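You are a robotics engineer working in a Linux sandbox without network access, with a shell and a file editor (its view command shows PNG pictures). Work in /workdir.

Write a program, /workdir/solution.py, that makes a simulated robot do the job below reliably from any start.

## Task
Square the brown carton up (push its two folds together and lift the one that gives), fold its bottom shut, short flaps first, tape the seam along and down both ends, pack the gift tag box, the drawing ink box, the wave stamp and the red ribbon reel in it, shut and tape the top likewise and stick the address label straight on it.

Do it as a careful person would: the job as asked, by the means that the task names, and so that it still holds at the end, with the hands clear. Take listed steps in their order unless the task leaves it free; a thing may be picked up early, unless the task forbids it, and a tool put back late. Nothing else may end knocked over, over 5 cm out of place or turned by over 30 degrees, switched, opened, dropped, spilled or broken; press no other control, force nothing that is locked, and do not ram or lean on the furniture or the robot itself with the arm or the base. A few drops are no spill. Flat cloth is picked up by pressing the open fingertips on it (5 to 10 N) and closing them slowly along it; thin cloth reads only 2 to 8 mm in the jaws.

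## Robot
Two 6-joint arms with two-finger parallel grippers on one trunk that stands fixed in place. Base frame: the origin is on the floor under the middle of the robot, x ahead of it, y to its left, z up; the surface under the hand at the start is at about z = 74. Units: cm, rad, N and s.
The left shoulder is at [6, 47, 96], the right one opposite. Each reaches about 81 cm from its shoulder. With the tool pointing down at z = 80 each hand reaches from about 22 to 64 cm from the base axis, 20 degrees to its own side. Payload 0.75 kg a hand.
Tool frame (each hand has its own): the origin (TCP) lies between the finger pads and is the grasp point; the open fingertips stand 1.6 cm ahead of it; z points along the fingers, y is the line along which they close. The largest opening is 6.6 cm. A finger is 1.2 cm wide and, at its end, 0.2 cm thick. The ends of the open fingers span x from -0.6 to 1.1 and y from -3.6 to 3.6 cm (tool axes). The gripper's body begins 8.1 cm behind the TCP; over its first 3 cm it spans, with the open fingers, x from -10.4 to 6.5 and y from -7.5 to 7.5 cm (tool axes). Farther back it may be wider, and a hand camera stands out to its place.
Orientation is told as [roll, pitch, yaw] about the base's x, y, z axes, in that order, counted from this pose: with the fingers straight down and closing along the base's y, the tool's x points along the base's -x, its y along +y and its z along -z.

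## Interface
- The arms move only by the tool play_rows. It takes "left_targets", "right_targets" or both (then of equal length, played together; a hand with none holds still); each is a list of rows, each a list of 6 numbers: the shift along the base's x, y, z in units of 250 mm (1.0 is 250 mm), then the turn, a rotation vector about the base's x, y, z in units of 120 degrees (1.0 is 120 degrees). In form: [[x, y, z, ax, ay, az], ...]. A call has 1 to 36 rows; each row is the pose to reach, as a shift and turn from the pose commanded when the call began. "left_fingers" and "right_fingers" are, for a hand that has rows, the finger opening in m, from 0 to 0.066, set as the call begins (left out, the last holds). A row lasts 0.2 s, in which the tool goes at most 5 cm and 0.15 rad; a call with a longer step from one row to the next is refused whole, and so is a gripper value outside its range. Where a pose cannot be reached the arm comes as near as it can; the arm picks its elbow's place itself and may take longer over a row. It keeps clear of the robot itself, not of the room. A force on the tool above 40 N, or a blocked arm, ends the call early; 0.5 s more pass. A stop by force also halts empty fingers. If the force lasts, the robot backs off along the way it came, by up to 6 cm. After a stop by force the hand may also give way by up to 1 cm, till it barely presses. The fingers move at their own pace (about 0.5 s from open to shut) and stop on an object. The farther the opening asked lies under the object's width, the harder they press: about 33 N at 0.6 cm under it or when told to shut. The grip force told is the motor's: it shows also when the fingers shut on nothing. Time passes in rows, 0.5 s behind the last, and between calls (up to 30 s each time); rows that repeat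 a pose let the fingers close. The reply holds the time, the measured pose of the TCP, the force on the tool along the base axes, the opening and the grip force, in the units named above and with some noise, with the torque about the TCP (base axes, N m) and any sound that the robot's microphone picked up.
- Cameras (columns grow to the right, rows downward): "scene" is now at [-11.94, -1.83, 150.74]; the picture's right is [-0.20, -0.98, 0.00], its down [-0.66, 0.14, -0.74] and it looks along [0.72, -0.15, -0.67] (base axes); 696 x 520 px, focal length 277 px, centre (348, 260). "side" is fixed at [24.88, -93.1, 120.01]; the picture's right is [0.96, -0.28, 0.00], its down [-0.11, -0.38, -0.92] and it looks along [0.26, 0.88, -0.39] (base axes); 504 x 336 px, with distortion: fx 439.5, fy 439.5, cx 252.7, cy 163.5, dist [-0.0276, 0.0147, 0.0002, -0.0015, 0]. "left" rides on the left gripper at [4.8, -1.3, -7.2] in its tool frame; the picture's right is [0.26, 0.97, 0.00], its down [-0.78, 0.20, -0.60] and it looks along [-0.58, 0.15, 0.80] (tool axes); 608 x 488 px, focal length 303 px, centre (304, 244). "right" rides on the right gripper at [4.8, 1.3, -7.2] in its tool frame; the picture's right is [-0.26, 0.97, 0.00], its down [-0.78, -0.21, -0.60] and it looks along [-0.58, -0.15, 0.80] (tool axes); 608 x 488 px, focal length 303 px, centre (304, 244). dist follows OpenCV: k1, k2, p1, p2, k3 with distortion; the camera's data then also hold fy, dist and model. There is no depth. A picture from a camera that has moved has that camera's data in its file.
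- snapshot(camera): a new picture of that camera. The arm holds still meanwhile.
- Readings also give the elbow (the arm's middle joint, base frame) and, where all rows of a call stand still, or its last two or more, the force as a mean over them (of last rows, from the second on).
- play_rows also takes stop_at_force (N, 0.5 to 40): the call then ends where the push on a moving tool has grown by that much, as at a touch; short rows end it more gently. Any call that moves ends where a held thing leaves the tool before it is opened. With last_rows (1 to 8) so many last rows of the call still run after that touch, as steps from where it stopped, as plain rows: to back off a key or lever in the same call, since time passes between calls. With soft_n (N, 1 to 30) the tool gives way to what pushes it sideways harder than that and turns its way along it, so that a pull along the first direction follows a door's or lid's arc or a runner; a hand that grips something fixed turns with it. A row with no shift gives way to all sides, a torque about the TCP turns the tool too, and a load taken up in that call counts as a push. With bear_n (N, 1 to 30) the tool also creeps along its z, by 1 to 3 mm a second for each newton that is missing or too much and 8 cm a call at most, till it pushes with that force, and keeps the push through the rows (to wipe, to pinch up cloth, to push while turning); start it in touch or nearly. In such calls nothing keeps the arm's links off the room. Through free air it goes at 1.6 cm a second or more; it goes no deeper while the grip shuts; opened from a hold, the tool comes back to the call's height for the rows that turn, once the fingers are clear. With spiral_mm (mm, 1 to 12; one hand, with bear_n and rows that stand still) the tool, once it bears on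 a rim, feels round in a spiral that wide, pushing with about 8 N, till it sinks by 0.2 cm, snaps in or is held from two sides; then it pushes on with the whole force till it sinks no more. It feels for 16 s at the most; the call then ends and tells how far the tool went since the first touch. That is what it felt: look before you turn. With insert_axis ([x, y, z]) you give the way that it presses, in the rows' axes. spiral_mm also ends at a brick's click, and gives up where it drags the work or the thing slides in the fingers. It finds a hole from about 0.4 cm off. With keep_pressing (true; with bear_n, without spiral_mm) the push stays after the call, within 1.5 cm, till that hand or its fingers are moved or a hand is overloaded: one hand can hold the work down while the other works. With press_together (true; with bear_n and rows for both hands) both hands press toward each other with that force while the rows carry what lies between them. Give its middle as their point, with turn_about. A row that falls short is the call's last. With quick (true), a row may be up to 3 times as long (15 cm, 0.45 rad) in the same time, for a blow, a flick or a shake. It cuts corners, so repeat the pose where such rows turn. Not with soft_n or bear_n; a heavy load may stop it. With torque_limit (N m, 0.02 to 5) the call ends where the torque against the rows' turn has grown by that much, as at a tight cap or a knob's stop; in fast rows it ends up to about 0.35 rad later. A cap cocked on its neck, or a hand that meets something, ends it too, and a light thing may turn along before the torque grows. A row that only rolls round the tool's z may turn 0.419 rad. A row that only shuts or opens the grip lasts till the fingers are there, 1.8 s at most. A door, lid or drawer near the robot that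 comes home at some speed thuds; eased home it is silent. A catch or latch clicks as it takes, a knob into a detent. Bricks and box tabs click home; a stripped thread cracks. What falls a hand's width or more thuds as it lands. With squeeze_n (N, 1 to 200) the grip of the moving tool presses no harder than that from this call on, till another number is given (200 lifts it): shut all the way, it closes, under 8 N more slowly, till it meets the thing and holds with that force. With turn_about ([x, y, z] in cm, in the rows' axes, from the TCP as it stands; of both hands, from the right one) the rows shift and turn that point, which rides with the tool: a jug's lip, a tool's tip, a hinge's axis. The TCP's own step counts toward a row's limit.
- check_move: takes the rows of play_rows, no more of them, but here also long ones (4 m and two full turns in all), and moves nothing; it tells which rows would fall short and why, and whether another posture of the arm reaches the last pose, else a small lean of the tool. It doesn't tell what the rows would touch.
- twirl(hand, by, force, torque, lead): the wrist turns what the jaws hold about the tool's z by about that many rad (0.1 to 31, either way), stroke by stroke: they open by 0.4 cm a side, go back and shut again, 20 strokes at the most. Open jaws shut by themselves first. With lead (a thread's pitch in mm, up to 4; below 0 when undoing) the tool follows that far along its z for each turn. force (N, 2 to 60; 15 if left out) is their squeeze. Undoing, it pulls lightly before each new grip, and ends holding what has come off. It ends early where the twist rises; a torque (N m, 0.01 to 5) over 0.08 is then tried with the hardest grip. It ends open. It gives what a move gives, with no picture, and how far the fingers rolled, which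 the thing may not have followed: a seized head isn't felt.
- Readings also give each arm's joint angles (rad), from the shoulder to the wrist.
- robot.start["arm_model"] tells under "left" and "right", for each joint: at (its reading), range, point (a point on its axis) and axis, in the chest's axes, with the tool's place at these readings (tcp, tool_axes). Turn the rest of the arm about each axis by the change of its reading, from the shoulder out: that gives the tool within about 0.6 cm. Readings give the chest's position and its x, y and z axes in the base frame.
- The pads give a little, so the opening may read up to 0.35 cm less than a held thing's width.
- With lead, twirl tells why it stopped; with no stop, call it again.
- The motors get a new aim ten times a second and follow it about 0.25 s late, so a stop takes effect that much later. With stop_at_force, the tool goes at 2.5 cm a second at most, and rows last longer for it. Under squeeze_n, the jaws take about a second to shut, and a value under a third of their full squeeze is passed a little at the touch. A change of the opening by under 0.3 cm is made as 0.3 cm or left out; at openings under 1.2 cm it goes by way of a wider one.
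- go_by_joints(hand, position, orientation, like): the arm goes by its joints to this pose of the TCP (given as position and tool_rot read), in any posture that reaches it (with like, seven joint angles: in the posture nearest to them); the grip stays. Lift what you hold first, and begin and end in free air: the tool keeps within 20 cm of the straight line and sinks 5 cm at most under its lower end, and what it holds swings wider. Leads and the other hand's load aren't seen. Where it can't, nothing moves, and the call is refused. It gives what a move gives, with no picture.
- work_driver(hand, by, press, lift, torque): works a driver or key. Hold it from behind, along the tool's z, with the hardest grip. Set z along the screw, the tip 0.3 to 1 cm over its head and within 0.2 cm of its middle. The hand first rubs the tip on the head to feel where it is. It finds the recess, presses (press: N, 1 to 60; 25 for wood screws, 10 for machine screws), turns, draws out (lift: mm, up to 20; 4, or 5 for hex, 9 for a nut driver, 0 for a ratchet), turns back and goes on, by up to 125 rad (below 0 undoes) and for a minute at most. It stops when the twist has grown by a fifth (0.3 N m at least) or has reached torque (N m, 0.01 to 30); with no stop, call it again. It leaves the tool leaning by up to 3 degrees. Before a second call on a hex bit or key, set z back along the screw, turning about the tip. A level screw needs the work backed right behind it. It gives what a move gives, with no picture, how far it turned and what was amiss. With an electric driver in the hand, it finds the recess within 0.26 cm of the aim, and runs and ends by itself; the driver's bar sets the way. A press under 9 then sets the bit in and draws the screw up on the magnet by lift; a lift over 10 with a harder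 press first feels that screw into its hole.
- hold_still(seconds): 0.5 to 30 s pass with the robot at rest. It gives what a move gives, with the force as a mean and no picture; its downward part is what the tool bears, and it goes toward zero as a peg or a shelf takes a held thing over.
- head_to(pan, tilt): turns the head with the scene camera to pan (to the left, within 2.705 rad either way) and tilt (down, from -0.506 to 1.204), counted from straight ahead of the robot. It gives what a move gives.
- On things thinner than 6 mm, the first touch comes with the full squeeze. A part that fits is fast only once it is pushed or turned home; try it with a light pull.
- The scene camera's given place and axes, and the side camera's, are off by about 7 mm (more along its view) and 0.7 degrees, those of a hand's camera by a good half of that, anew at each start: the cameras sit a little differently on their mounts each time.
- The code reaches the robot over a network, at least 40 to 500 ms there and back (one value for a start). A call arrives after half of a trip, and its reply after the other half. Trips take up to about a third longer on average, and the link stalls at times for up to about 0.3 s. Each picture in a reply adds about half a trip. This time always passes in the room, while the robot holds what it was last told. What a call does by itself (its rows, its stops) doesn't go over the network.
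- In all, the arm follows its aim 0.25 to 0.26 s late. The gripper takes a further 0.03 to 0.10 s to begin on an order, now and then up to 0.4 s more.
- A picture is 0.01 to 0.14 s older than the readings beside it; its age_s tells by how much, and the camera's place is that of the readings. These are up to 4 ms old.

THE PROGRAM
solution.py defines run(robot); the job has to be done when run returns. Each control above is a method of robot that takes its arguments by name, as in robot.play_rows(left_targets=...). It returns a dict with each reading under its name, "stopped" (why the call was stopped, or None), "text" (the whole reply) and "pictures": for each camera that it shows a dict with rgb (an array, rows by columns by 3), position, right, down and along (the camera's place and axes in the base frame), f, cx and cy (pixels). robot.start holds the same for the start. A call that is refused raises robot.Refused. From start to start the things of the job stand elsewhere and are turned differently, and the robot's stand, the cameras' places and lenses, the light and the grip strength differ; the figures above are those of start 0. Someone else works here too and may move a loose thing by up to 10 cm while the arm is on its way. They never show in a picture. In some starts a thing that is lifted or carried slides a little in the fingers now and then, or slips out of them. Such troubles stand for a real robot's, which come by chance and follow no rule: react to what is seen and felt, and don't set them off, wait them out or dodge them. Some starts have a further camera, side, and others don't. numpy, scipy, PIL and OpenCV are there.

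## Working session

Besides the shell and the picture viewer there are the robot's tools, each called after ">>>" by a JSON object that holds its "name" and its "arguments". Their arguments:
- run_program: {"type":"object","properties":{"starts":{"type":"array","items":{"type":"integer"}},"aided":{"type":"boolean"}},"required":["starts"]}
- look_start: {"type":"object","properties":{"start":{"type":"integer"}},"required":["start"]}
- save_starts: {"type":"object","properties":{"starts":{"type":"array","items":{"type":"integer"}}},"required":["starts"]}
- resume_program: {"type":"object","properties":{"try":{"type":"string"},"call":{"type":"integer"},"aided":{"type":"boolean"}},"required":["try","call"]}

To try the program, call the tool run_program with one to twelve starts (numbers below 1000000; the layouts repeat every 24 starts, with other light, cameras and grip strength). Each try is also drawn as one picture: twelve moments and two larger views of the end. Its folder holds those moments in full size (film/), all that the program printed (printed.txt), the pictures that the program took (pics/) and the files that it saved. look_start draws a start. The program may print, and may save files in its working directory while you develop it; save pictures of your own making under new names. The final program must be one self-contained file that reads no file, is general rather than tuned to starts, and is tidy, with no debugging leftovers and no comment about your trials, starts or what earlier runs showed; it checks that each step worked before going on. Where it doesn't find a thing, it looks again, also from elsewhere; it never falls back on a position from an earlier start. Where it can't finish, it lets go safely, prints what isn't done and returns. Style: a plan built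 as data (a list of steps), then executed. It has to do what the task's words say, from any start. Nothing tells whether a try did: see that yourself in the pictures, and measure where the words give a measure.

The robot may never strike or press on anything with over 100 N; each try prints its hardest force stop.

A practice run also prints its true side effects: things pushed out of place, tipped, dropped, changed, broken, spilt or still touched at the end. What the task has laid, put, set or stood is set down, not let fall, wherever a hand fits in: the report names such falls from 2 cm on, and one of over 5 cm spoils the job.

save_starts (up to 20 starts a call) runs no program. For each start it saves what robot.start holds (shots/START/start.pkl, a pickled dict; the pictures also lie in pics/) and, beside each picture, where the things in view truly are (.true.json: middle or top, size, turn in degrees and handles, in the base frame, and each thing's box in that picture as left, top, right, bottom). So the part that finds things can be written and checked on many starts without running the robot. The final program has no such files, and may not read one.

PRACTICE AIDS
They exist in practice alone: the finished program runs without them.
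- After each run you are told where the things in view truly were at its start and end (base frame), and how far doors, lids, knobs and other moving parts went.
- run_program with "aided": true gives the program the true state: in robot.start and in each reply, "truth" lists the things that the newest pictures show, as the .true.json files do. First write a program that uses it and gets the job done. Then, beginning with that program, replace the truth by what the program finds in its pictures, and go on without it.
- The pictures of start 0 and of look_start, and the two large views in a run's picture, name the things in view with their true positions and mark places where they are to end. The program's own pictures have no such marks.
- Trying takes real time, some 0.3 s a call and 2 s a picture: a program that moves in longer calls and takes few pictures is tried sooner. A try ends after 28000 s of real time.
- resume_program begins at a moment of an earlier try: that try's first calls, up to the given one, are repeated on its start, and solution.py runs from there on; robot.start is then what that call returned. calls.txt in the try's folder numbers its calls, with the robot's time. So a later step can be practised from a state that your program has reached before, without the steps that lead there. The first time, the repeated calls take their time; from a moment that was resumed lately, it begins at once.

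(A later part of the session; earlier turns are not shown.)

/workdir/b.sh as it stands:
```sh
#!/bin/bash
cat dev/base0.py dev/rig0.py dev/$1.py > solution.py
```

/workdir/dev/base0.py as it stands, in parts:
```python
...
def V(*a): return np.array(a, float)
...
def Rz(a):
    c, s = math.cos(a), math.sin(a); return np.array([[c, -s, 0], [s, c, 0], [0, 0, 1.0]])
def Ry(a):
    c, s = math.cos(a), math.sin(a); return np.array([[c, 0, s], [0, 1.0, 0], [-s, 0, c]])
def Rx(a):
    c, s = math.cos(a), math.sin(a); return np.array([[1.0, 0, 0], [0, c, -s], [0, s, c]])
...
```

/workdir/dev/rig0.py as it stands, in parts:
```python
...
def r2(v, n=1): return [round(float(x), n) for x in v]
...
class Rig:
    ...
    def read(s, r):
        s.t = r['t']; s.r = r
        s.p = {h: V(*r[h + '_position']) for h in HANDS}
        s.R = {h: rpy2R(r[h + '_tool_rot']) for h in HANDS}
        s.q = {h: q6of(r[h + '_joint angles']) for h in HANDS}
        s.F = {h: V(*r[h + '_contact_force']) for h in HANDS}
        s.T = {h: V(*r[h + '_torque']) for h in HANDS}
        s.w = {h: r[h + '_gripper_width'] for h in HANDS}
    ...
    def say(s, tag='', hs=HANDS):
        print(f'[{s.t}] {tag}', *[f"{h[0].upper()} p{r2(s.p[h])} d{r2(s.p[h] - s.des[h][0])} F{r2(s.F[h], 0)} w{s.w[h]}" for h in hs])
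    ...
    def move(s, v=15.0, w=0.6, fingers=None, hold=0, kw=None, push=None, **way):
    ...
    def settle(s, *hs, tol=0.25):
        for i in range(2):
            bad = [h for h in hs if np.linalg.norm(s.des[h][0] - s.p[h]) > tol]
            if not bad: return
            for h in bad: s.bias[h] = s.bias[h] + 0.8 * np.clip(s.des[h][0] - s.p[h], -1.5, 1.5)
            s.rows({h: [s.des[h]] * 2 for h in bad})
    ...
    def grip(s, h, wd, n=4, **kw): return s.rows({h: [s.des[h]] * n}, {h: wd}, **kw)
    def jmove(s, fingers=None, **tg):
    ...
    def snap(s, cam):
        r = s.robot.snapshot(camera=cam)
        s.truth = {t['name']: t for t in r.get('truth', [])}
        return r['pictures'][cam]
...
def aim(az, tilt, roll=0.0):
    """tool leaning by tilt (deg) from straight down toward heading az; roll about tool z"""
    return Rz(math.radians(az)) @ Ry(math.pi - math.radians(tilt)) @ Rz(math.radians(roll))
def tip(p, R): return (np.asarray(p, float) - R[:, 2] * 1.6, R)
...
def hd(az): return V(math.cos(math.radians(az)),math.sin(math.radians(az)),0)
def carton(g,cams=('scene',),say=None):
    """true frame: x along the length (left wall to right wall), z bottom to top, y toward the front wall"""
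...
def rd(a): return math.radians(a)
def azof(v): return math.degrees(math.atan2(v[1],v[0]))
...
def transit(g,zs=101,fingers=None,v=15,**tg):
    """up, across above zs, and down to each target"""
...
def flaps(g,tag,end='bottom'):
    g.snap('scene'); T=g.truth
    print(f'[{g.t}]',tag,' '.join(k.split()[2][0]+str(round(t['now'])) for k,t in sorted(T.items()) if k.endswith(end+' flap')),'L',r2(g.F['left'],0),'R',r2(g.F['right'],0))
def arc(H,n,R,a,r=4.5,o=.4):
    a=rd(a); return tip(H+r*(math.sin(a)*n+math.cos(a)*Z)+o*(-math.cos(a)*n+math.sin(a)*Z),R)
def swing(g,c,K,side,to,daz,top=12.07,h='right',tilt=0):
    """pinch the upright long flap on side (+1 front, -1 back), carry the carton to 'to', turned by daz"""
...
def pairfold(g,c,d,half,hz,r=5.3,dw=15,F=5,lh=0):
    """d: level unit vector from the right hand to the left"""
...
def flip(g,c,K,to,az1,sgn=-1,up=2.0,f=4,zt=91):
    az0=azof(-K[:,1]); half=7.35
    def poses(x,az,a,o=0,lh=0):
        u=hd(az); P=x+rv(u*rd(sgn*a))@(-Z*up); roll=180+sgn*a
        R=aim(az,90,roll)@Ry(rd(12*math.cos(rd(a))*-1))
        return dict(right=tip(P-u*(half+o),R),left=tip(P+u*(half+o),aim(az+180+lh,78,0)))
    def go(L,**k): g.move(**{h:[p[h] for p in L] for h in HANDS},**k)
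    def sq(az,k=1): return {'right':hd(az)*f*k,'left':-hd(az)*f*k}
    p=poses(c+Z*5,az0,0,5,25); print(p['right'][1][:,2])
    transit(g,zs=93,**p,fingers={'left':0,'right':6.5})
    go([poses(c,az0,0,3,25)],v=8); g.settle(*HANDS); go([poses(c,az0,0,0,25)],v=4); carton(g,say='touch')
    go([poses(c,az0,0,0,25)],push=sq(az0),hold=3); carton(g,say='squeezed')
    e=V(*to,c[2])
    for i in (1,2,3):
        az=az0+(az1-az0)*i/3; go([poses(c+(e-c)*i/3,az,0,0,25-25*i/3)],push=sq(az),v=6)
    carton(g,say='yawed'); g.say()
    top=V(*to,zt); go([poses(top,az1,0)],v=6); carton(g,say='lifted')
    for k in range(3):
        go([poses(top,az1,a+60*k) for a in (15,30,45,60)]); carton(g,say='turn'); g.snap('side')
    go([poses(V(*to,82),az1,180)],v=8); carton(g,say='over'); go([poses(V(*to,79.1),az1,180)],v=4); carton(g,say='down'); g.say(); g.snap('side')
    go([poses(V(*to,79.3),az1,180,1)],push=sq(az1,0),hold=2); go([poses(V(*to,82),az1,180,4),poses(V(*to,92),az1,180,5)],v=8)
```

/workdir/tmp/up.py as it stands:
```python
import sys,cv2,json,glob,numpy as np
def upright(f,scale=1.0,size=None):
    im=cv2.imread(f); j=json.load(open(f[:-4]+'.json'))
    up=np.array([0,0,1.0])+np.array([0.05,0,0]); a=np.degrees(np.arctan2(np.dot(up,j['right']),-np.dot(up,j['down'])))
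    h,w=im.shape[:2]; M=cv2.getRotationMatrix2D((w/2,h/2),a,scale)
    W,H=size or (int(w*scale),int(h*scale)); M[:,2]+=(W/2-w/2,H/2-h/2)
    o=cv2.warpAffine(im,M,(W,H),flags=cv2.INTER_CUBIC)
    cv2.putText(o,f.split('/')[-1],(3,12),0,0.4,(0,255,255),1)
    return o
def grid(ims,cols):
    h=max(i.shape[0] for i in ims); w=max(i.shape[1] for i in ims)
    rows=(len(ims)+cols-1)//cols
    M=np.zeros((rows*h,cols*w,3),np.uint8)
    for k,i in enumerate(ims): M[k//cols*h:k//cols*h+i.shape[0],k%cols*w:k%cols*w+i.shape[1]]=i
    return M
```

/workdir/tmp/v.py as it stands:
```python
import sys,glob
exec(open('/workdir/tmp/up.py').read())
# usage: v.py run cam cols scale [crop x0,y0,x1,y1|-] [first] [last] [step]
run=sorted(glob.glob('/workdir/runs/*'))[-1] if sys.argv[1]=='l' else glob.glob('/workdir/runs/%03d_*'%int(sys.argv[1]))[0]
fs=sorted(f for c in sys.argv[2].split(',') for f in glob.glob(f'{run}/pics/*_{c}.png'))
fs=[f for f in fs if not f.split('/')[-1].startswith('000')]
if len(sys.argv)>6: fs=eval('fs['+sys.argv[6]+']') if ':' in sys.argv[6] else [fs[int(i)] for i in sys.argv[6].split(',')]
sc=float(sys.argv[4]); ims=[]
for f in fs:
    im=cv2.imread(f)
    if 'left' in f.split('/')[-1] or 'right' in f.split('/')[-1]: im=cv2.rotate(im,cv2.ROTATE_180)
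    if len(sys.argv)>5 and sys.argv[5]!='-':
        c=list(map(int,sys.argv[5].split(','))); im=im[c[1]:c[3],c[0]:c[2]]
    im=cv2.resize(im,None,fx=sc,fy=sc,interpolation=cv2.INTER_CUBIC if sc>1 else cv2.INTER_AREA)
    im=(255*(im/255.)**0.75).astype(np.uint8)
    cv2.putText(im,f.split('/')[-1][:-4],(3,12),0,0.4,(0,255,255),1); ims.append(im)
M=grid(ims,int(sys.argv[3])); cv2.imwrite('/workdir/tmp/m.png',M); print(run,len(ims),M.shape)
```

View /workdir/tmp/m.png

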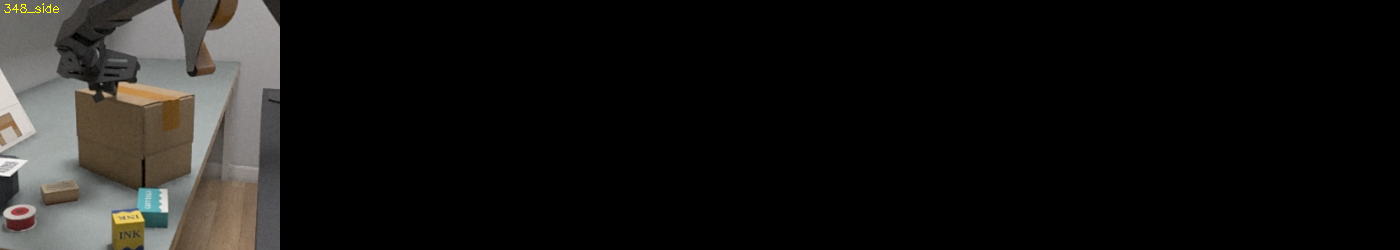

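```bash
cd /workdir && python3 - <<'E'
s=open('dev/rig0.py').read()
s=s.replace("p=poses(c+Z*5,az0,0,5,25); print(p['right'][1][:,2])","p=poses(c+Z*5,az0,0,5,25); p['right']=(*p['right'],V(0,0,0,2.3,1.1,.3))")
open('dev/rig0.py','w').write(s)
E
./b.sh e1
```

```text
(no output)
```

>>> {"name": "resume_program", "arguments": {"try": "051_start3", "call": 294, "aided": true}}

```text
start 3: the program ran to its end; ended at 402 s after 42 calls; force stops 0; side effects: none; picture: runs/053_start3/film.png
truly, at the start (base frame, cm): brown carton middle [44.0, -13.2, 74.2], turned -66.0 degrees; gift tag box middle [34.9, 10.6, 75.5], turned -77.0 degrees; brown carton inside top [39.9, -15.0, 81.3], turned -66.0 degrees; drawing ink box middle [36.0, 21.9, 76.7], turned 27.0 degrees; wave stamp middle [53.1, 9.3, 75.3], turned -143.0 degrees; red ribbon reel middle [55.3, 19.8, 75.2], turned -104.0 degrees; address label middle [64.1, 14.3, 81.5], turned -85.0 degrees; brown carton left bottom flap middle [35.2, -13.8, 74.8], turned to 0.0 degrees (shut 90.0, open 0.0); brown carton left wall middle [42.8, -10.5, 74.8], turned to 2.0 degrees (shut 90.0, open 0.0); brown carton front bottom flap middle [36.1, -16.7, 74.2], turned to 0.0 degrees (shut 90.0, open 0.0); brown carton left top flap middle [50.3, -7.1, 74.8], turned to 0.0 degrees (shut 90.0, open 0.0); brown carton front top flap middle [51.9, -9.7, 74.2], turned to 0.0 degrees (shut 90.0, open 0.0); brown carton back bottom flap middle [41.7, -29.5, 75.1], turned to 0.0 degrees (shut 90.0, open 0.0); brown carton back wall middle [49.6, -26.0, 75.1], turned to 178.0 degrees (shut 90.0, open 0.0); brown carton back top flap middle [57.5, -22.6, 75.1], turned to 0.0 degrees (shut 90.0,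 open 0.0); blue tape gun middle [54.5, -46.7, 76.9], turned 22.0 degrees
truly, at the end (base frame, cm): brown carton middle [42.8, -22.1, 79.2], turned 177.0 degrees; gift tag box middle [34.9, 10.6, 75.5], turned -77.0 degrees; drawing ink box middle [36.0, 21.9, 76.7], turned 27.0 degrees; wave stamp middle [53.1, 9.3, 75.3], turned -143.0 degrees; red ribbon reel middle [55.3, 19.8, 75.2], turned -104.0 degrees; address label middle [64.1, 14.3, 81.5], turned -85.0 degrees; brown carton front top flap middle [42.8, -22.1, 87.9], turned to -0.1 degrees (shut 90.0, open 0.0); brown carton back top flap middle [42.9, -7.8, 87.9], turned to 0.8 degrees (shut 90.0, open 0.0); brown carton back wall middle [42.9, -7.7, 79.2], turned to 92.7 degrees (shut 90.0, open 0.0); brown carton right top flap middle [32.7, -14.4, 87.5], turned to -0.0 degrees (shut 90.0, open 0.0); brown carton left top flap middle [53.0, -15.4, 87.5], turned to 0.0 degrees (shut 90.0, open 0.0); brown carton front bottom flap middle [43.0, -18.5, 74.2], turned to 90.2 degrees (shut 90.0, open 0.0); brown carton right wall middle [32.7, -14.4, 79.2], turned to 87.3 degrees (shut 90.0, open 0.0); brown carton left wall middle [53.0, -15.4, 79.2], turned to 87.2 degrees (shut 90.0, open 0.0); brown carton back bottom flap middle [42.7, -11.3, 74.2], turned to 90.2 degrees (shut 90.0, open 0.0); brown carton left bottom flap middle [49.5, -15.4, 74.6], turned to 89.9 degrees (shut 90.0, open 0.0)
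truly, parts that move: brown carton left bottom flap turns from 90 (shut) to 0 (open) degrees: 0 at the start, 0 to 90 on the way, 89.9 at the end; brown carton left wall turns from 90 (shut) to 0 (open) degrees: 2 at the start, 2 to 87.3 on the way, 87.2 at the end; brown carton front bottom flap turns from 90 (shut) to 0 (open) degrees: 0 at the start, 0 to 90.3 on the way, 90.2 at the end; brown carton left top flap turns from 90 (shut) to 0 (open) degrees: 0 at the start, 0 to 0 on the way, 0 at the end; brown carton front top flap turns from 90 (shut) to 0 (open) degrees: 0 at the start, -0.2 to 0.6 on the way, -0.1 at the end; brown carton back bottom flap turns from 90 (shut) to 0 (open) degrees: 0 at the start, 0 to 90.3 on the way, 90.2 at the end; brown carton back wall turns from 90 (shut) to 0 (open) degrees: 178 at the start, 92.7 to 178 on the way, 92.7 at the end; brown carton back top flap turns from 90 (shut) to 0 (open) degrees: 0 at the start, 0 to 0.8 on the way, 0.8 at the end
resumed from /workdir/runs/051_start3/states.pkl 349.0
[349.0] start c [43.9, -8.6, 86.1] ex [0.87, -0.49, 0.0] ez [0.0, -0.0, -1.0] th 87 {bb: 90, bt: 1, fb: 90, ft: 1, lb: 90, lt: 0} res 0.06
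[378.1] touch c [44.1, -8.7, 86.1] ex [0.87, -0.49, -0.0] ez [0.0, 0.0, -1.0] th 87 {bb: 90, bt: 1, fb: 90, ft: 0, lb: 90, lt: 0} res 0.05
[379.5] squeezed c [44.2, -8.8, 86.2] ex [0.88, -0.48, -0.0] ez [-0.0, 0.0, -1.0] th 87 {bb: 90, bt: 1, fb: 90, ft: 0, lb: 90, lt: 0} res 0.05
[383.1] yawed c [44.6, -14.9, 86.5] ex [1.0, -0.08, 0.0] ez [0.01, 0.06, -1.0] th 87 {bb: 90, bt: 1, fb: 90, lb: 90, lt: 0} res 0.05
[383.1]  L p[45.6, -5.4, 84.9] d[0.8, 0.7, 0.5] F[-4.0, 10.0, 3.0] w0.0 R p[43.5, -24.3, 84.5] d[0.2, -0.4, 0.0] F[-4.0, -5.0, 2.0] w6.48
[384.8] lifted c [44.4, -14.9, 90.7] ex [1.0, -0.08, -0.0] ez [-0.0, 0.01, -1.0] th 87 {bb: 90, bt: 1, fb: 90, lb: 90, lt: 0} res 0.05
[387.9] turn c [43.8, -14.8, 91.8] ex [0.49, -0.04, 0.87] ez [0.86, -0.11, -0.49] th 87 {bb: 90, bt: 1, fb: 90, lb: 90, lt: 0, rb: 90, rt: 0} res 0.05
[391.1] turn c [42.8, -14.3, 90.3] ex [-0.66, 0.11, 0.74] ez [0.71, -0.23, 0.67] th 87 {bb: 90, bt: 1, fb: 90, ft: 0, lb: 90, lt: 0, rt: 0} res 0.06
[394.2] turn c [44.3, -14.5, 89.1] ex [-0.82, 0.17, -0.54] ez [-0.56, -0.11, 0.82] th 87 {bb: 90, bt: 1, fb: 90, ft: 0, lb: 90, lt: 0, rb: 90} res 0.06
[396.1] over c [43.7, -14.7, 81.5] ex [-0.98, 0.09, -0.18] ez [-0.18, -0.09, 0.98] th 87 {bb: 90, bt: 1, fb: 90, ft: 0, lb: 90, lt: 0} res 0.06
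[397.6] down c [43.2, -14.9, 79.3] ex [-1.0, 0.06, -0.0] ez [-0.0, -0.01, 1.0] th 87 {bb: 90, bt: 1, fb: 90, ft: 0, lb: 90, lt: 0} res 0.05
[397.6]  L p[45.4, -5.6, 82.0] d[0.6, 0.5, 0.6] F[-5.0, 10.0, 4.0] w0.0 R p[43.6, -24.4, 81.8] d[0.4, -0.5, 0.3] F[-3.0, -6.0, 6.0] w6.48
[401.4] end c [42.8, -14.9, 79.2] ex [-1.0, 0.05, -0.0] ez [-0.0, -0.0, 1.0] th 87 {bb: 90, bt: 1, fb: 90, ft: 0, lb: 90, lt: 0, rt: 0} res 0.04
```

```bash
cd /workdir && tail -1 runs/053_start3/calls.txt; cat > dev/e1.py <<'E'
def run(robot):
    g=Rig(robot)
    c,K,th=carton(g,say='start')
    g.jmove(left=(V(35,22,104),aim(0,10)))
    az=azof(-K[:,0]); d=hd(az+90)
    for tag,R,off,zl in (('along',aim(az+90,0),0,79),('across',aim(az,0),0,81),('tilt20',aim(az+90,20),2.6,76.5),('tilt28',aim(az+90,28),3.6,76.5)):
        c,K,th=carton(g)
        p=V(c[0],c[1],0)+d*off
        transit(g,zs=94,right=(p+Z*90,R),fingers={'right':4.5}); g.settle('right')
        for z in np.arange(86,zl-.1,-1.):
            g.move(right=(p+Z*z,R),v=4,hold=1)
            if g.p['right'][2]-z>.9: break
            if z<82 and 'tilt' in tag: carton(g,say=f'{tag} {r2(g.p["right"]-c)}')
        g.say(tag,('right',)); carton(g,say=tag); g.snap('side')
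        g.move(right=(p+Z*95,R))
E
./b.sh e1
```

```text
336 401.6 s snapshot
```

>>> {"name": "resume_program", "arguments": {"try": "053_start3", "call": 336, "aided": true}}

```text
start 3: the program ran to its end; ended at 476 s after 73 calls; force stops 0; side effects: none; picture: runs/054_start3/film.png
truly, at the start (base frame, cm): brown carton middle [44.0, -13.2, 74.2], turned -66.0 degrees; gift tag box middle [34.9, 10.6, 75.5], turned -77.0 degrees; brown carton inside top [39.9, -15.0, 81.3], turned -66.0 degrees; drawing ink box middle [36.0, 21.9, 76.7], turned 27.0 degrees; wave stamp middle [53.1, 9.3, 75.3], turned -143.0 degrees; red ribbon reel middle [55.3, 19.8, 75.2], turned -104.0 degrees; address label middle [64.1, 14.3, 81.5], turned -85.0 degrees; brown carton left bottom flap middle [35.2, -13.8, 74.8], turned to 0.0 degrees (shut 90.0, open 0.0); brown carton left wall middle [42.8, -10.5, 74.8], turned to 2.0 degrees (shut 90.0, open 0.0); brown carton front bottom flap middle [36.1, -16.7, 74.2], turned to 0.0 degrees (shut 90.0, open 0.0); brown carton left top flap middle [50.3, -7.1, 74.8], turned to 0.0 degrees (shut 90.0, open 0.0); brown carton front top flap middle [51.9, -9.7, 74.2], turned to 0.0 degrees (shut 90.0, open 0.0); brown carton back bottom flap middle [41.7, -29.5, 75.1], turned to 0.0 degrees (shut 90.0, open 0.0); brown carton back wall middle [49.6, -26.0, 75.1], turned to 178.0 degrees (shut 90.0, open 0.0); brown carton back top flap middle [57.5, -22.6, 75.1], turned to 0.0 degrees (shut 90.0, open 0.0); blue tape gun middle [54.5, -46.7, 76.9], turned 22.0 degrees
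truly, at the end (base frame, cm): brown carton middle [42.8, -22.1, 79.2], turned 177.0 degrees; gift tag box middle [34.9, 10.6, 75.5], turned -77.0 degrees; drawing ink box middle [36.0, 21.9, 76.7], turned 27.0 degrees; wave stamp middle [53.1, 9.3, 75.3], turned -143.0 degrees; red ribbon reel middle [55.3, 19.8, 75.2], turned -104.0 degrees; address label middle [64.1, 14.3, 81.5], turned -85.0 degrees; brown carton back top flap middle [42.9, -7.6, 87.9], turned to -1.0 degrees (shut 90.0, open 0.0); brown carton front top flap middle [42.8, -22.0, 87.9], turned to 0.7 degrees (shut 90.0, open 0.0); brown carton right top flap middle [32.7, -14.4, 87.5], turned to -0.0 degrees (shut 90.0, open 0.0); brown carton left top flap middle [53.0, -15.4, 87.5], turned to 0.0 degrees (shut 90.0, open 0.0); brown carton back wall middle [42.9, -7.7, 79.2], turned to 92.8 degrees (shut 90.0, open 0.0); brown carton right wall middle [32.7, -14.3, 79.2], turned to 87.2 degrees (shut 90.0, open 0.0); brown carton left wall middle [53.0, -15.4, 79.2], turned to 87.2 degrees (shut 90.0, open 0.0); brown carton back bottom flap middle [42.7, -11.3, 74.2], turned to 90.1 degrees (shut 90.0, open 0.0); brown carton left bottom flap middle [49.5, -15.4, 74.6], turned to 89.9 degrees (shut 90.0, open 0.0); brown carton front bottom flap middle [43.0, -18.5, 74.2], turned to 90.2 degrees (shut 90.0, open 0.0)
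truly, parts that move: brown carton left bottom flap turns from 90 (shut) to 0 (open) degrees: 0 at the start, 0 to 90 on the way, 89.9 at the end; brown carton left wall turns from 90 (shut) to 0 (open) degrees: 2 at the start, 2 to 87.3 on the way, 87.2 at the end; brown carton front bottom flap turns from 90 (shut) to 0 (open) degrees: 0 at the start, 0 to 90.3 on the way, 90.2 at the end; brown carton left top flap turns from 90 (shut) to 0 (open) degrees: 0 at the start, 0 to 0 on the way, 0 at the end; brown carton front top flap turns from 90 (shut) to 0 (open) degrees: 0 at the start, -0.2 to 2.3 on the way, 0.7 at the end; brown carton back bottom flap turns from 90 (shut) to 0 (open) degrees: 0 at the start, 0 to 90.3 on the way, 90.1 at the end; brown carton back wall turns from 90 (shut) to 0 (open) degrees: 178 at the start, 92.7 to 178 on the way, 92.8 at the end; brown carton back top flap turns from 90 (shut) to 0 (open) degrees: 0 at the start, -2.4 to 0.8 on the way, -1 at the end
resumed from /workdir/runs/053_start3/states.pkl 401.6
[401.6] start c [42.8, -14.9, 79.2] ex [-1.0, 0.05, -0.0] ez [-0.0, -0.0, 1.0] th 87 {bb: 90, bt: 1, fb: 90, ft: 0, lb: 90, lt: 0, rt: 0} res 0.04
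[423.1] along R p[43.2, -14.2, 80.7] d[0.3, 0.7, 1.7] F[-2.0, -0.0, 16.0] w4.46
[423.1] along c [42.8, -14.8, 79.4] ex [-1.0, 0.05, -0.0] ez [0.0, 0.02, 1.0] th 87 {bb: 90, bt: 0, fb: 90, ft: 0, lb: 90, lt: 0, rt: 0} res 0.05
[436.0] across R p[43.2, -14.3, 84.3] d[0.3, 0.6, 1.3] F[-2.0, -0.0, 17.0] w4.46
[436.0] across c [42.8, -14.9, 79.2] ex [-1.0, 0.05, -0.0] ez [-0.0, 0.0, 1.0] th 87 {bb: 90, bt: -2, fb: 90, ft: 2, lb: 90, lt: 0, rt: 0} res 0.05
[451.9] tilt20 [0.1, 2.8, 1.6] c [42.8, -14.9, 79.2] ex [-1.0, 0.05, -0.0] ez [-0.0, -0.0, 1.0] th 87 {bb: 90, bt: -1, fb: 90, ft: 1, lb: 90, lt: 0, rt: 0} res 0.04
[453.2] tilt20 [0.1, 2.8, 0.5] c [42.8, -14.9, 79.2] ex [-1.0, 0.05, -0.0] ez [-0.0, -0.0, 1.0] th 87 {bb: 90, bt: -1, fb: 90, ft: 1, lb: 90, lt: 0, rt: 0} res 0.04
[454.5] tilt20 [0.2, 2.9, 0.0] c [42.8, -14.9, 79.3] ex [-1.0, 0.05, -0.0] ez [-0.0, 0.0, 1.0] th 87 {bb: 90, bt: -1, fb: 90, ft: 1, lb: 90, lt: 0, rt: 0} res 0.05
[455.7] tilt20 R p[43.2, -11.4, 79.1] d[0.2, 0.9, 1.1] F[-2.0, -1.0, 15.0] w4.46
[455.7] tilt20 c [42.8, -14.8, 79.4] ex [-1.0, 0.05, 0.0] ez [0.0, 0.02, 1.0] th 87 {bb: 90, bt: -1, fb: 90, ft: 1, lb: 90, lt: 0, rt: 0} res 0.06
[469.1] tilt28 [0.2, 3.5, 2.0] c [42.8, -14.9, 79.2] ex [-1.0, 0.05, -0.0] ez [-0.0, -0.0, 1.0] th 87 {bb: 90, bt: -1, fb: 90, ft: 1, lb: 90, lt: 0, rt: 0} res 0.06
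[470.4] tilt28 [0.2, 3.5, 1.1] c [42.8, -14.9, 79.2] ex [-1.0, 0.05, -0.0] ez [-0.0, -0.0, 1.0] th 87 {bb: 90, bt: -1, fb: 90, ft: 1, lb: 90, lt: 0, rt: 0} res 0.06
[471.6] tilt28 [0.2, 3.5, 0.1] c [42.8, -14.9, 79.2] ex [-1.0, 0.05, -0.0] ez [-0.0, -0.0, 1.0] th 87 {bb: 90, bt: -1, fb: 90, ft: 1, lb: 90, lt: 0, rt: 0} res 0.06
[472.9] tilt28 [0.2, 3.6, -0.5] c [42.8, -14.9, 79.2] ex [-1.0, 0.05, 0.0] ez [0.0, 0.0, 1.0] th 87 {bb: 90, bt: -1, fb: 90, ft: 1, lb: 90, lt: 0, rt: 0} res 0.06
[474.1] tilt28 R p[43.2, -10.7, 78.7] d[0.2, 0.6, 1.7] F[-5.0, -2.0, 16.0] w4.46
[474.1] tilt28 c [42.8, -14.8, 79.4] ex [-1.0, 0.05, -0.0] ez [0.0, 0.02, 1.0] th 87 {bb: 90, bt: -1, fb: 90, ft: 1, lb: 90, lt: 0, rt: 0} res 0.05
```

```bash
cd /workdir && python3 tmp/v.py l side 4 1.7 170,40,370,240 -4:
```

```text
/workdir/runs/054_start3 4 (340, 1360, 3)
```

View /workdir/tmp/m.png

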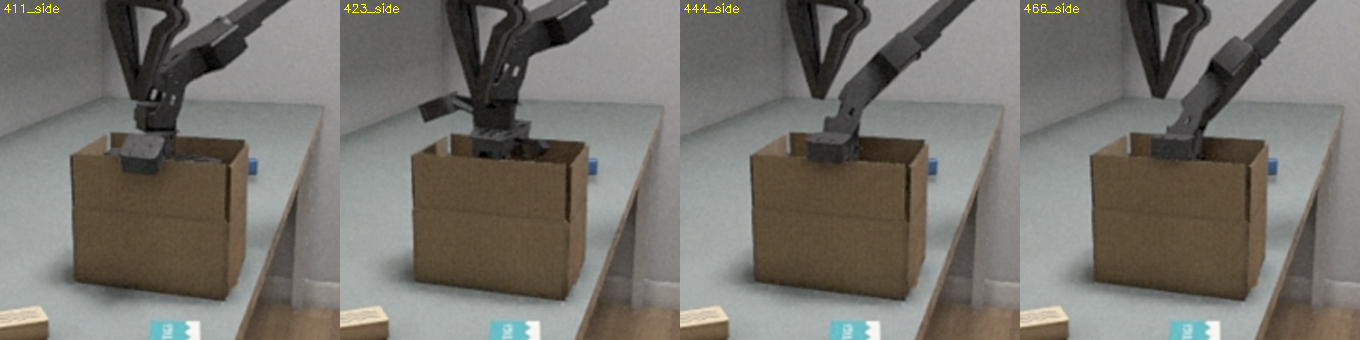

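```bash
cd /workdir && cat > dev/e1.py <<'E'
def run(robot):
    g=Rig(robot)
    c,K,th=carton(g,say='start')
    sg=1;hz=4.68
    n=-K[:,0]*sg; H=c-n*10.17+Z*hz
    R=aim(azof(K[:,0])+90,8)
    at=lambda w,z: tip(H+n*(w/2-.2-max(0,w-4.5))+Z*z+hd(azof(K[:,0])+90)*1.2,R)
    g.move(left=(g.des['left'][0]+V(0,12,8),None))
    transit(g,zs=H[2]+9,right=at(5.5,6),fingers={'right':5.5})
    for z,T in ((-.3,1),(-.3,10),(-.3,30),(-1.3,2),(-1.3,30),(-2.2,2),(-2.2,30)):
        g.move(right=at(4.5,z),v=6,fingers={'right':4.5}); g.read(robot.hold_still(seconds=T)); flaps(g,f'in {z} {T}')
        g.move(right=at(4.5,4),v=8,hold=3); flaps(g,'   out')
    g.read(robot.hold_still(seconds=30)); flaps(g,'later')
E
./b.sh e1
```

```text
(no output)
```

>>> {"name": "resume_program", "arguments": {"try": "033_start3", "call": 156, "aided": true}}

```text
start 3: the program crashed; ended at 202 s after 3 calls; force stops 0; side effects: none; picture: runs/055_start3/film.png
truly, at the start (base frame, cm): brown carton middle [44.0, -13.2, 74.2], turned -66.0 degrees; gift tag box middle [34.9, 10.6, 75.5], turned -77.0 degrees; brown carton inside top [39.9, -15.0, 81.3], turned -66.0 degrees; drawing ink box middle [36.0, 21.9, 76.7], turned 27.0 degrees; wave stamp middle [53.1, 9.3, 75.3], turned -143.0 degrees; red ribbon reel middle [55.3, 19.8, 75.2], turned -104.0 degrees; address label middle [64.1, 14.3, 81.5], turned -85.0 degrees; brown carton left bottom flap middle [35.2, -13.8, 74.8], turned to 0.0 degrees (shut 90.0, open 0.0); brown carton left wall middle [42.8, -10.5, 74.8], turned to 2.0 degrees (shut 90.0, open 0.0); brown carton front bottom flap middle [36.1, -16.7, 74.2], turned to 0.0 degrees (shut 90.0, open 0.0); brown carton left top flap middle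 [50.3, -7.1, 74.8], turned to 0.0 degrees (shut 90.0, open 0.0); brown carton front top flap middle [51.9, -9.7, 74.2], turned to 0.0 degrees (shut 90.0, open 0.0); brown carton back bottom flap middle [41.7, -29.5, 75.1], turned to 0.0 degrees (shut 90.0, open 0.0); brown carton back wall middle [49.6, -26.0, 75.1], turned to 178.0 degrees (shut 90.0, open 0.0); brown carton back top flap middle [57.5, -22.6, 75.1], turned to 0.0 degrees (shut 90.0, open 0.0); blue tape gun middle [54.5, -46.7, 76.9], turned 22.0 degrees
truly, at the end (base frame, cm): brown carton middle [40.6, -19.3, 86.1], turned -16.0 degrees; gift tag box middle [34.9, 10.6, 75.5], turned -77.0 degrees; brown carton inside top [42.6, -12.4, 90.6], turned -16.0 degrees; drawing ink box middle [36.0, 21.9, 76.7], turned 27.0 degrees; wave stamp middle [53.1, 9.3, 75.3], turned -143.0 degrees; red ribbon reel middle [55.3, 19.8, 75.2], turned -104.0 degrees; address label middle [64.1, 14.3, 81.5], turned -85.0 degrees; brown carton front bottom flap middle [40.6, -19.4, 94.8], turned to -1.4 degrees (shut 90.0, open 0.0); brown carton right bottom flap middle [55.1, -16.8, 94.4], turned to 0.1 degrees (shut 90.0, open 0.0); brown carton back bottom flap middle [50.1, -8.5, 94.8], turned to -1.2 degrees (shut 90.0, open 0.0); brown carton left bottom flap middle [35.9, -11.3, 94.4], turned to 6.7 degrees (shut 90.0, open 0.0); brown carton right wall middle [55.1, -16.8, 86.1], turned to 63.7 degrees (shut 90.0, open 0.0); brown carton back wall middle [50.1, -8.5, 86.1], turned to 116.3 degrees (shut 90.0, open 0.0); brown carton left wall middle [35.6, -11.0, 86.1], turned to 63.7 degrees (shut 90.0, open 0.0); brown carton front top flap middle [40.6, -19.3, 77.5], turned to -0.9 degrees (shut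 90.0, open 0.0); brown carton right top flap middle [55.1, -16.8, 77.9], turned to -0.0 degrees (shut 90.0, open 0.0)
truly, parts that move: brown carton left bottom flap turns from 90 (shut) to 0 (open) degrees: 0 at the start, 0 to 24.6 on the way, 6.7 at the end; brown carton left wall turns from 90 (shut) to 0 (open) degrees: 2 at the start, 2 to 135 on the way, 63.7 at the end; brown carton front bottom flap turns from 90 (shut) to 0 (open) degrees: 0 at the start, -4.6 to 1.4 on the way, -1.4 at the end; brown carton left top flap turns from 90 (shut) to 0 (open) degrees: 0 at the start, 0 to 0 on the way, 0 at the end; brown carton front top flap turns from 90 (shut) to 0 (open) degrees: 0 at the start, -2.2 to 0.1 on the way, -0.9 at the end; brown carton back bottom flap turns from 90 (shut) to 0 (open) degrees: 0 at the start, -2.1 to 1.6 on the way, -1.2 at the end; brown carton back wall turns from 90 (shut) to 0 (open) degrees: 178 at the start, 45 to 178 on the way, 116.3 at the end; brown carton back top flap turns from 90 (shut) to 0 (open) degrees: 0 at the start, 0 to 1.3 on the way, 0.2 at the end
resumed from /workdir/runs/033_start3/states.pkl 199.0
[199.0] start c [45.4, -13.6, 86.2] ex [0.97, -0.24, 0.0] ez [0.0, -0.0, -1.0] th 62 {bb: -1, fb: -1, ft: -1, lb: 7, lt: 0, rb: 0} res 0.06
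Traceback (most recent call last):
  File "solution.py", line 444, in run
    transit(g,zs=H[2]+9,right=at(5.5,6),fingers={'right':5.5})
    ~~~~~~~^^^^^^^^^^^^^^^^^^^^^^^^^^^^^^^^^^^^^^^^^^^^^^^^^^^
  File "solution.py", line 352, in transit
    if q0[4]*q1[4]<0 or min(abs(q0[4]),abs(q1[4]))<.12:
             ~~^^^
TypeError: 'NoneType' object is not subscriptable
```

```bash
cd /workdir && for r in 033 034 035 036; do echo == $r; head -2 runs/${r}_start3/calls.txt | cut -c1-150; tail -1 runs/${r}_start3/calls.txt; cut -c1-170 runs/${r}_start3/printed.txt | sed -n '1,2p;$p'; done
```

```text
== 033
1 0.8 s go_by_joints
2 1.6 s go_by_joints
156 199.0 s snapshot
resumed from /workdir/runs/030_start3/states.pkl 152.5
[152.5] start c [43.8, -11.7, 86.1] ex [0.27, -0.96, -0.0] ez [0.0, 0.0, -1.0] th 90 {bb: 2, bt: 1, fb: 1, lb: 0, lt: 0, rb: 0} res 0.05
[198.8] end c [44.0, -11.4, 86.1] ex [0.31, -0.95, 0.0] ez [0.0, 0.0, -1.0] th 87 {bb: -1, fb: -2, lb: 52, lt: 0, rb: 55, rt: 0} res 0.05
== 034
1 0.8 s go_by_joints
2 1.6 s go_by_joints
179 229.6 s snapshot
resumed from /workdir/runs/033_start3/states.pkl 199.0
[199.0] start c [44.0, -11.4, 86.1] ex [0.31, -0.95, 0.0] ez [0.0, 0.0, -1.0] th 87 {bb: -1, fb: -2, lb: 52, lt: 0, rb: 55, rt: 0} res 0.05
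RuntimeError: unreachable left [47.7, -7.8, 95.0] None
== 035
1 0.8 s go_by_joints
2 1.6 s go_by_joints
197 236.2 s snapshot
resumed from /workdir/runs/033_start3/states.pkl 199.0
[199.0] start c [43.9, -11.4, 86.1] ex [0.31, -0.95, -0.0] ez [-0.0, 0.0, -1.0] th 87 {bb: -1, fb: -2, ft: 1, lb: 52, lt: 0, rb: 55} res 0.05
[236.1] end c [43.4, -11.6, 86.1] ex [0.34, -0.94, -0.0] ez [0.0, 0.0, -1.0] th 87 {bb: -1, bt: 1, fb: -1, lb: 76, lt: 0, rb: 90} res 0.05
== 036
1 0.8 s go_by_joints
2 1.6 s go_by_joints
205 267.6 s snapshot
resumed from /workdir/runs/033_start3/states.pkl 199.0
[199.0] start c [43.9, -11.4, 86.1] ex [0.31, -0.95, -0.0] ez [-0.0, 0.0, -1.0] th 87 {bb: -1, fb: -2, ft: 1, lb: 52, lt: 0, rb: 55} res 0.05
TypeError: cannot unpack non-iterable NoneType object
```

```bash
cd /workdir && cat > dev/e1.py <<'E'
def run(robot):
    g=Rig(robot)
    c,K,th=carton(g,say='start')
    az=azof(-K[:,0]); d=hd(az+90); e=hd(az)
    R=aim(az-90,0); P=c+d*7.175+Z*10.2-e*3
    R=aim(az,0)@Ry(rd(-30))
    print(R[:,2])
    transit(g,left=(P+Z*5,R),fingers={'left':3}); g.settle('left'); g.move(left=(P,R),v=6); g.grip('left',0); carton(g,say='pinched')
    n=e; H=c-n*10.17+Z*4.68-d*2
    R=aim(az,0)@Rx(rd(20))@Rz(rd(0)); R=aim(az+90,20,90)
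    transit(g,zs=H[2]+9,right=arc(H,n,R,0,5,2.5),fingers={'right':0})
    g.move(right=[arc(H,n,R,a,4) for a in (0,20,40,60,80,92)],v=5); flaps(g,'90','top'); carton(g,say='')
    up=tip(H+n*3+Z*5,R)
    g.move(right=up,hold=2); flaps(g,'out','top')
    for z,r,T in ((.2,3.5,10),(.2,3.5,30),(-1.3,3.3,2),(-1.3,3.3,30),(-2.2,2.8,2),(-2.2,2.8,30)):
        g.move(right=[tip(H+n*3.3+Z*2,R),tip(H+n*r+Z*z,R)],v=6); g.read(robot.hold_still(seconds=T)); flaps(g,f'in {z} {T}','top')
        g.move(right=up,v=8,hold=3); flaps(g,'   out','top')
    g.read(robot.hold_still(seconds=30)); flaps(g,'later','top'); g.snap('side')
E
./b.sh e1
```

```text
(no output)
```

>>> {"name": "resume_program", "arguments": {"try": "053_start3", "call": 336, "aided": true}}

```text
start 3: the program crashed; ended at 403 s after 2 calls; force stops 0; side effects: none; picture: runs/056_start3/film.png
truly, at the start (base frame, cm): brown carton middle [44.0, -13.2, 74.2], turned -66.0 degrees; gift tag box middle [34.9, 10.6, 75.5], turned -77.0 degrees; brown carton inside top [39.9, -15.0, 81.3], turned -66.0 degrees; drawing ink box middle [36.0, 21.9, 76.7], turned 27.0 degrees; wave stamp middle [53.1, 9.3, 75.3], turned -143.0 degrees; red ribbon reel middle [55.3, 19.8, 75.2], turned -104.0 degrees; address label middle [64.1, 14.3, 81.5], turned -85.0 degrees; brown carton left bottom flap middle [35.2, -13.8, 74.8], turned to 0.0 degrees (shut 90.0, open 0.0); brown carton left wall middle [42.8, -10.5, 74.8], turned to 2.0 degrees (shut 90.0, open 0.0); brown carton front bottom flap middle [36.1, -16.7, 74.2], turned to 0.0 degrees (shut 90.0, open 0.0); brown carton left top flap middle [50.3, -7.1, 74.8], turned to 0.0 degrees (shut 90.0, open 0.0); brown carton front top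 flap middle [51.9, -9.7, 74.2], turned to 0.0 degrees (shut 90.0, open 0.0); brown carton back bottom flap middle [41.7, -29.5, 75.1], turned to 0.0 degrees (shut 90.0, open 0.0); brown carton back wall middle [49.6, -26.0, 75.1], turned to 178.0 degrees (shut 90.0, open 0.0); brown carton back top flap middle [57.5, -22.6, 75.1], turned to 0.0 degrees (shut 90.0, open 0.0); blue tape gun middle [54.5, -46.7, 76.9], turned 22.0 degrees
truly, at the end (base frame, cm): brown carton middle [42.8, -22.1, 79.2], turned 177.0 degrees; gift tag box middle [34.9, 10.6, 75.5], turned -77.0 degrees; drawing ink box middle [36.0, 21.9, 76.7], turned 27.0 degrees; wave stamp middle [53.1, 9.3, 75.3], turned -143.0 degrees; red ribbon reel middle [55.3, 19.8, 75.2], turned -104.0 degrees; address label middle [64.1, 14.3, 81.5], turned -85.0 degrees; brown carton front top flap middle [42.8, -22.1, 87.9], turned to -0.1 degrees (shut 90.0, open 0.0); brown carton right top flap middle [32.7, -14.4, 87.5], turned to -0.0 degrees (shut 90.0, open 0.0); brown carton left top flap middle [53.0, -15.4, 87.5], turned to 0.0 degrees (shut 90.0, open 0.0); brown carton back top flap middle [42.9, -7.8, 87.9], turned to 0.8 degrees (shut 90.0, open 0.0); brown carton right wall middle [32.7, -14.4, 79.2], turned to 87.3 degrees (shut 90.0, open 0.0); brown carton left wall middle [53.0, -15.4, 79.2], turned to 87.2 degrees (shut 90.0, open 0.0); brown carton left bottom flap middle [49.5, -15.4, 74.6], turned to 89.9 degrees (shut 90.0, open 0.0); brown carton back wall middle [42.9, -7.7, 79.2], turned to 92.7 degrees (shut 90.0, open 0.0); label feeder middle [66.7, 14.5, 77.7], turned -85.0 degrees; blue tape gun middle [51.0, -63.1, 76.9], turned 24.0 degrees
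truly, parts that move: brown carton left bottom flap turns from 90 (shut) to 0 (open) degrees: 0 at the start, 0 to 89.9 on the way, 89.9 at the end; brown carton left wall turns from 90 (shut) to 0 (open) degrees: 2 at the start, 2 to 87.2 on the way, 87.2 at the end; brown carton front bottom flap turns from 90 (shut) to 0 (open) degrees: 0 at the start, 0 to 0 on the way, 0 at the end; brown carton left top flap turns from 90 (shut) to 0 (open) degrees: 0 at the start, 0 to 0 on the way, 0 at the end; brown carton front top flap turns from 90 (shut) to 0 (open) degrees: 0 at the start, -0.1 to 0 on the way, -0.1 at the end; brown carton back bottom flap turns from 90 (shut) to 0 (open) degrees: 0 at the start, 0 to 0 on the way, 0 at the end; brown carton back wall turns from 90 (shut) to 0 (open) degrees: 178 at the start, 92.7 to 178 on the way, 92.7 at the end; brown carton back top flap turns from 90 (shut) to 0 (open) degrees: 0 at the start, 0 to 0.8 on the way, 0.8 at the end
resumed from /workdir/runs/053_start3/states.pkl 401.6
[401.6] start c [42.9, -14.9, 79.2] ex [-1.0, 0.05, -0.0] ez [-0.0, -0.0, 1.0] th 87 {bt: 1, ft: 0, lb: 90, lt: 0, rt: 0} res 0.05
[ 0.5  -0.03 -0.87]
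Traceback (most recent call last):
  File "solution.py", line 443, in run
    transit(g,left=(P+Z*5,R),fingers={'left':3}); g.settle('left'); g.move(left=(P,R),v=6); g.grip('left',0); carton(g,say='pinched')
    ~~~~~~~^^^^^^^^^^^^^^^^^^^^^^^^^^^^^^^^^^^^^
  File "solution.py", line 349, in transit
    qe=ik(h,p,R,near=near[0]) if near else pick_q(h,p,R,q0)
                                           ~~~~~~^^^^^^^^^^
  File "solution.py", line 332, in pick_q
    if not S: raise RuntimeError(f'no ik {h} {r2(p)}')
              ^^^^^^^^^^^^^^^^^^^^^^^^^^^^^^^^^^^^^^^^
RuntimeError: no ik left [40.2, -7.6, 94.4]
```

```bash
cd /workdir && cat > dev/e1.py <<'E'
def run(robot):
    g=Rig(robot)
    c,K,th=carton(g,say='start')
    swing(g,c,K,1,(44,-13),-70-azof(-K[:,0]))
    c,K,th=carton(g,say='swung')
    pairfold(g,c,K[:,0],10.17,4.68,F=2)
    c,K,th=carton(g,say='folded')
    sg=-1;hz=4.68
    n=-K[:,0]*sg; H=c-n*10.17+Z*hz
    R=aim(azof(-K[:,0])+90,8)
    at=lambda w,z: tip(H+n*(w/2-.2-max(0,w-4.5))+Z*z+hd(azof(-K[:,0])+90)*1.2,R)
    g.move(left=(g.des['left'][0]+V(0,12,8),None))
    transit(g,zs=H[2]+9,right=at(5.5,6),fingers={'right':5.5})
    for z,T in ((.2,1),(.2,10),(.2,30),(-1.,2),(-1.,30),(-2.,2),(-2.,30)):
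        g.move(right=at(4.5,z),v=6,fingers={'right':4.5}); g.read(robot.hold_still(seconds=T)); flaps(g,f'in {z} {T}','top')
        g.move(right=at(4.5,4),v=8,hold=3); flaps(g,'   out','top')
    g.read(robot.hold_still(seconds=30)); flaps(g,'later','top'); carton(g,say='')
E
sed -i 's/        flaps(g,f"{a} {i} bias.*$/        pass/' dev/rig0.py
./b.sh e1
```

```text
(no output)
```

>>> {"name": "resume_program", "arguments": {"try": "053_start3", "call": 336, "aided": true}}

```text
start 3: the program ran to its end; ended at 615 s after 72 calls; force stops 0; side effects: none; picture: runs/057_start3/film.png
truly, at the start (base frame, cm): brown carton middle [44.0, -13.2, 74.2], turned -66.0 degrees; gift tag box middle [34.9, 10.6, 75.5], turned -77.0 degrees; brown carton inside top [39.9, -15.0, 81.3], turned -66.0 degrees; drawing ink box middle [36.0, 21.9, 76.7], turned 27.0 degrees; wave stamp middle [53.1, 9.3, 75.3], turned -143.0 degrees; red ribbon reel middle [55.3, 19.8, 75.2], turned -104.0 degrees; address label middle [64.1, 14.3, 81.5], turned -85.0 degrees; brown carton left bottom flap middle [35.2, -13.8, 74.8], turned to 0.0 degrees (shut 90.0, open 0.0); brown carton left wall middle [42.8, -10.5, 74.8], turned to 2.0 degrees (shut 90.0, open 0.0); brown carton front bottom flap middle [36.1, -16.7, 74.2], turned to 0.0 degrees (shut 90.0, open 0.0); brown carton left top flap middle [50.3, -7.1, 74.8], turned to 0.0 degrees (shut 90.0, open 0.0); brown carton front top flap middle [51.9, -9.7, 74.2], turned to 0.0 degrees (shut 90.0, open 0.0); brown carton back bottom flap middle [41.7, -29.5, 75.1], turned to 0.0 degrees (shut 90.0, open 0.0); brown carton back wall middle [49.6, -26.0, 75.1], turned to 178.0 degrees (shut 90.0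, open 0.0); brown carton back top flap middle [57.5, -22.6, 75.1], turned to 0.0 degrees (shut 90.0, open 0.0); blue tape gun middle [54.5, -46.7, 76.9], turned 22.0 degrees
truly, at the end (base frame, cm): brown carton middle [36.9, -14.0, 79.2], turned 107.0 degrees; gift tag box middle [34.9, 10.6, 75.5], turned -77.0 degrees; brown carton inside top [43.8, -12.0, 74.8], turned 107.0 degrees; drawing ink box middle [36.0, 21.9, 76.7], turned 27.0 degrees; wave stamp middle [53.1, 9.3, 75.3], turned -143.0 degrees; red ribbon reel middle [55.3, 19.8, 75.2], turned -104.0 degrees; address label middle [64.1, 14.3, 81.5], turned -85.0 degrees; brown carton left top flap middle [45.6, -18.3, 85.4], turned to 66.1 degrees (shut 90.0, open 0.0); brown carton back top flap middle [50.5, -9.3, 87.9], turned to 0.3 degrees (shut 90.0, open 0.0); brown carton left wall middle [46.7, -21.4, 79.2], turned to 87.2 degrees (shut 90.0, open 0.0); brown carton front top flap middle [36.9, -14.1, 87.9], turned to -0.8 degrees (shut 90.0, open 0.0); brown carton back wall middle [50.5, -9.2, 79.3], turned to 92.8 degrees (shut 90.0, open 0.0); brown carton right top flap middle [41.7, -4.7, 85.9], turned to 55.5 degrees (shut 90.0, open 0.0); brown carton left bottom flap middle [45.5, -18.0, 74.6], turned to 89.7 degrees (shut 90.0, open 0.0); brown carton back bottom flap middle [47.1, -10.3, 74.2], turned to 89.9 degrees (shut 90.0, open 0.0); brown carton right wall middle [40.8, -1.9, 79.2], turned to 87.2 degrees (shut 90.0, open 0.0)
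truly, parts that move: brown carton left bottom flap turns from 90 (shut) to 0 (open) degrees: 0 at the start, 0 to 89.9 on the way, 89.7 at the end; brown carton left wall turns from 90 (shut) to 0 (open) degrees: 2 at the start, 2 to 87.2 on the way, 87.2 at the end; brown carton front bottom flap turns from 90 (shut) to 0 (open) degrees: 0 at the start, 0 to 0 on the way, 0 at the end; brown carton left top flap turns from 90 (shut) to 0 (open) degrees: 0 at the start, 0 to 110.9 on the way, 66.1 at the end; brown carton front top flap turns from 90 (shut) to 0 (open) degrees: 0 at the start, -0.9 to 1.4 on the way, -0.8 at the end; brown carton back bottom flap turns from 90 (shut) to 0 (open) degrees: 0 at the start, 0 to 90.1 on the way, 89.9 at the end; brown carton back wall turns from 90 (shut) to 0 (open) degrees: 178 at the start, 92.7 to 178 on the way, 92.8 at the end; brown carton back top flap turns from 90 (shut) to 0 (open) degrees: 0 at the start, 0 to 0.8 on the way, 0.3 at the end
resumed from /workdir/runs/053_start3/states.pkl 401.6
[401.6] start c [42.9, -14.9, 79.2] ex [-1.0, 0.05, -0.0] ez [-0.0, -0.0, 1.0] th 87 {bt: 1, ft: 0, lb: 90, lt: 0, rt: 0} res 0.05
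[416.6] swung c [44.5, -12.6, 79.2] ex [-0.37, 0.93, -0.0] ez [-0.0, 0.0, 1.0] th 87 {bb: 90, bt: 1, ft: -1, lb: 90, lt: 0, rb: 90, rt: 0} res 0.05
[426.5] ready L p[39.0, 0.9, 89.3] d[-0.1, 0.0, -0.6] F[2.0, -2.0, -3.0] w6.6 R p[49.7, -25.9, 90.1] d[-0.0, 0.0, 0.2] F[0.0, 0.0, 1.0] w6.6
[441.6] folded b90 L [-2.0, 1.0, 4.0] R [-3.0, -2.0, 4.0]
[441.6]  L p[42.5, -7.1, 85.3] d[0.3, -0.2, 0.1] F[-2.0, 1.0, 4.0] w6.6 R p[47.2, -18.0, 86.3] d[0.5, 0.3, 1.2] F[-3.0, -2.0, 4.0] w6.6
[443.1] let go l90 L [4.0, -5.0, -2.0] R [1.0, -0.0, -3.0]
[443.1] folded c [44.6, -12.6, 79.2] ex [-0.32, 0.95, -0.0] ez [-0.0, 0.0, 1.0] th 87 {bt: 0, ft: -1, lb: 90, lt: 52, rt: 56} res 0.05
[453.7] in 0.2 1 b0 f-1 l78 r56 L [2.0, -2.0, -1.0] R [0.0, 1.0, 3.0]
[455.5]    out b0 f-1 l52 r56 L [2.0, -2.0, -2.0] R [0.0, 1.0, -2.0]
[467.5] in 0.2 10 b0 f-1 l78 r56 L [1.0, -1.0, -1.0] R [-0.0, 0.0, 4.0]
[469.4]    out b0 f-1 l52 r56 L [1.0, -1.0, -1.0] R [4.0, 3.0, -2.0]
[501.4] in 0.2 30 b0 f-1 l79 r56 L [1.0, -1.0, -0.0] R [-2.0, 0.0, 3.0]
[503.2]    out b0 f-1 l52 r56 L [0.0, -0.0, -1.0] R [1.0, 1.0, -3.0]
[507.4] in -1.0 2 b0 f-1 l93 r56 L [1.0, 0.0, 0.0] R [-0.0, 0.0, 6.0]
[509.5]    out b0 f-1 l54 r56 L [1.0, -1.0, -1.0] R [2.0, 2.0, -2.0]
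[541.6] in -1.0 30 b0 f-1 l95 r56 L [-0.0, 0.0, 1.0] R [1.0, 0.0, 5.0]
[543.7]    out b0 f-1 l56 r56 L [1.0, 1.0, 0.0] R [1.0, -0.0, -3.0]
[547.9] in -2.0 2 b0 f-1 l108 r56 L [-0.0, 0.0, 0.0] R [0.0, 1.0, 7.0]
[550.0]    out b0 f-1 l62 r56 L [-0.0, 0.0, 0.0] R [1.0, 0.0, -3.0]
[582.1] in -2.0 30 b0 f-1 l111 r56 L [-0.0, 0.0, 1.0] R [1.0, 0.0, 4.0]
[584.2]    out b0 f-1 l66 r56 L [1.0, -1.0, 0.0] R [0.0, 1.0, -3.0]
[614.8] later b0 f-1 l66 r56 L [-1.0, -0.0, 1.0] R [1.0, 0.0, -1.0]
[614.8]  c [43.7, -11.6, 79.2] ex [-0.29, 0.96, -0.0] ez [-0.0, 0.0, 1.0] th 87 {bt: 0, ft: -1, lb: 90, lt: 66, rt: 56} res 0.06
```

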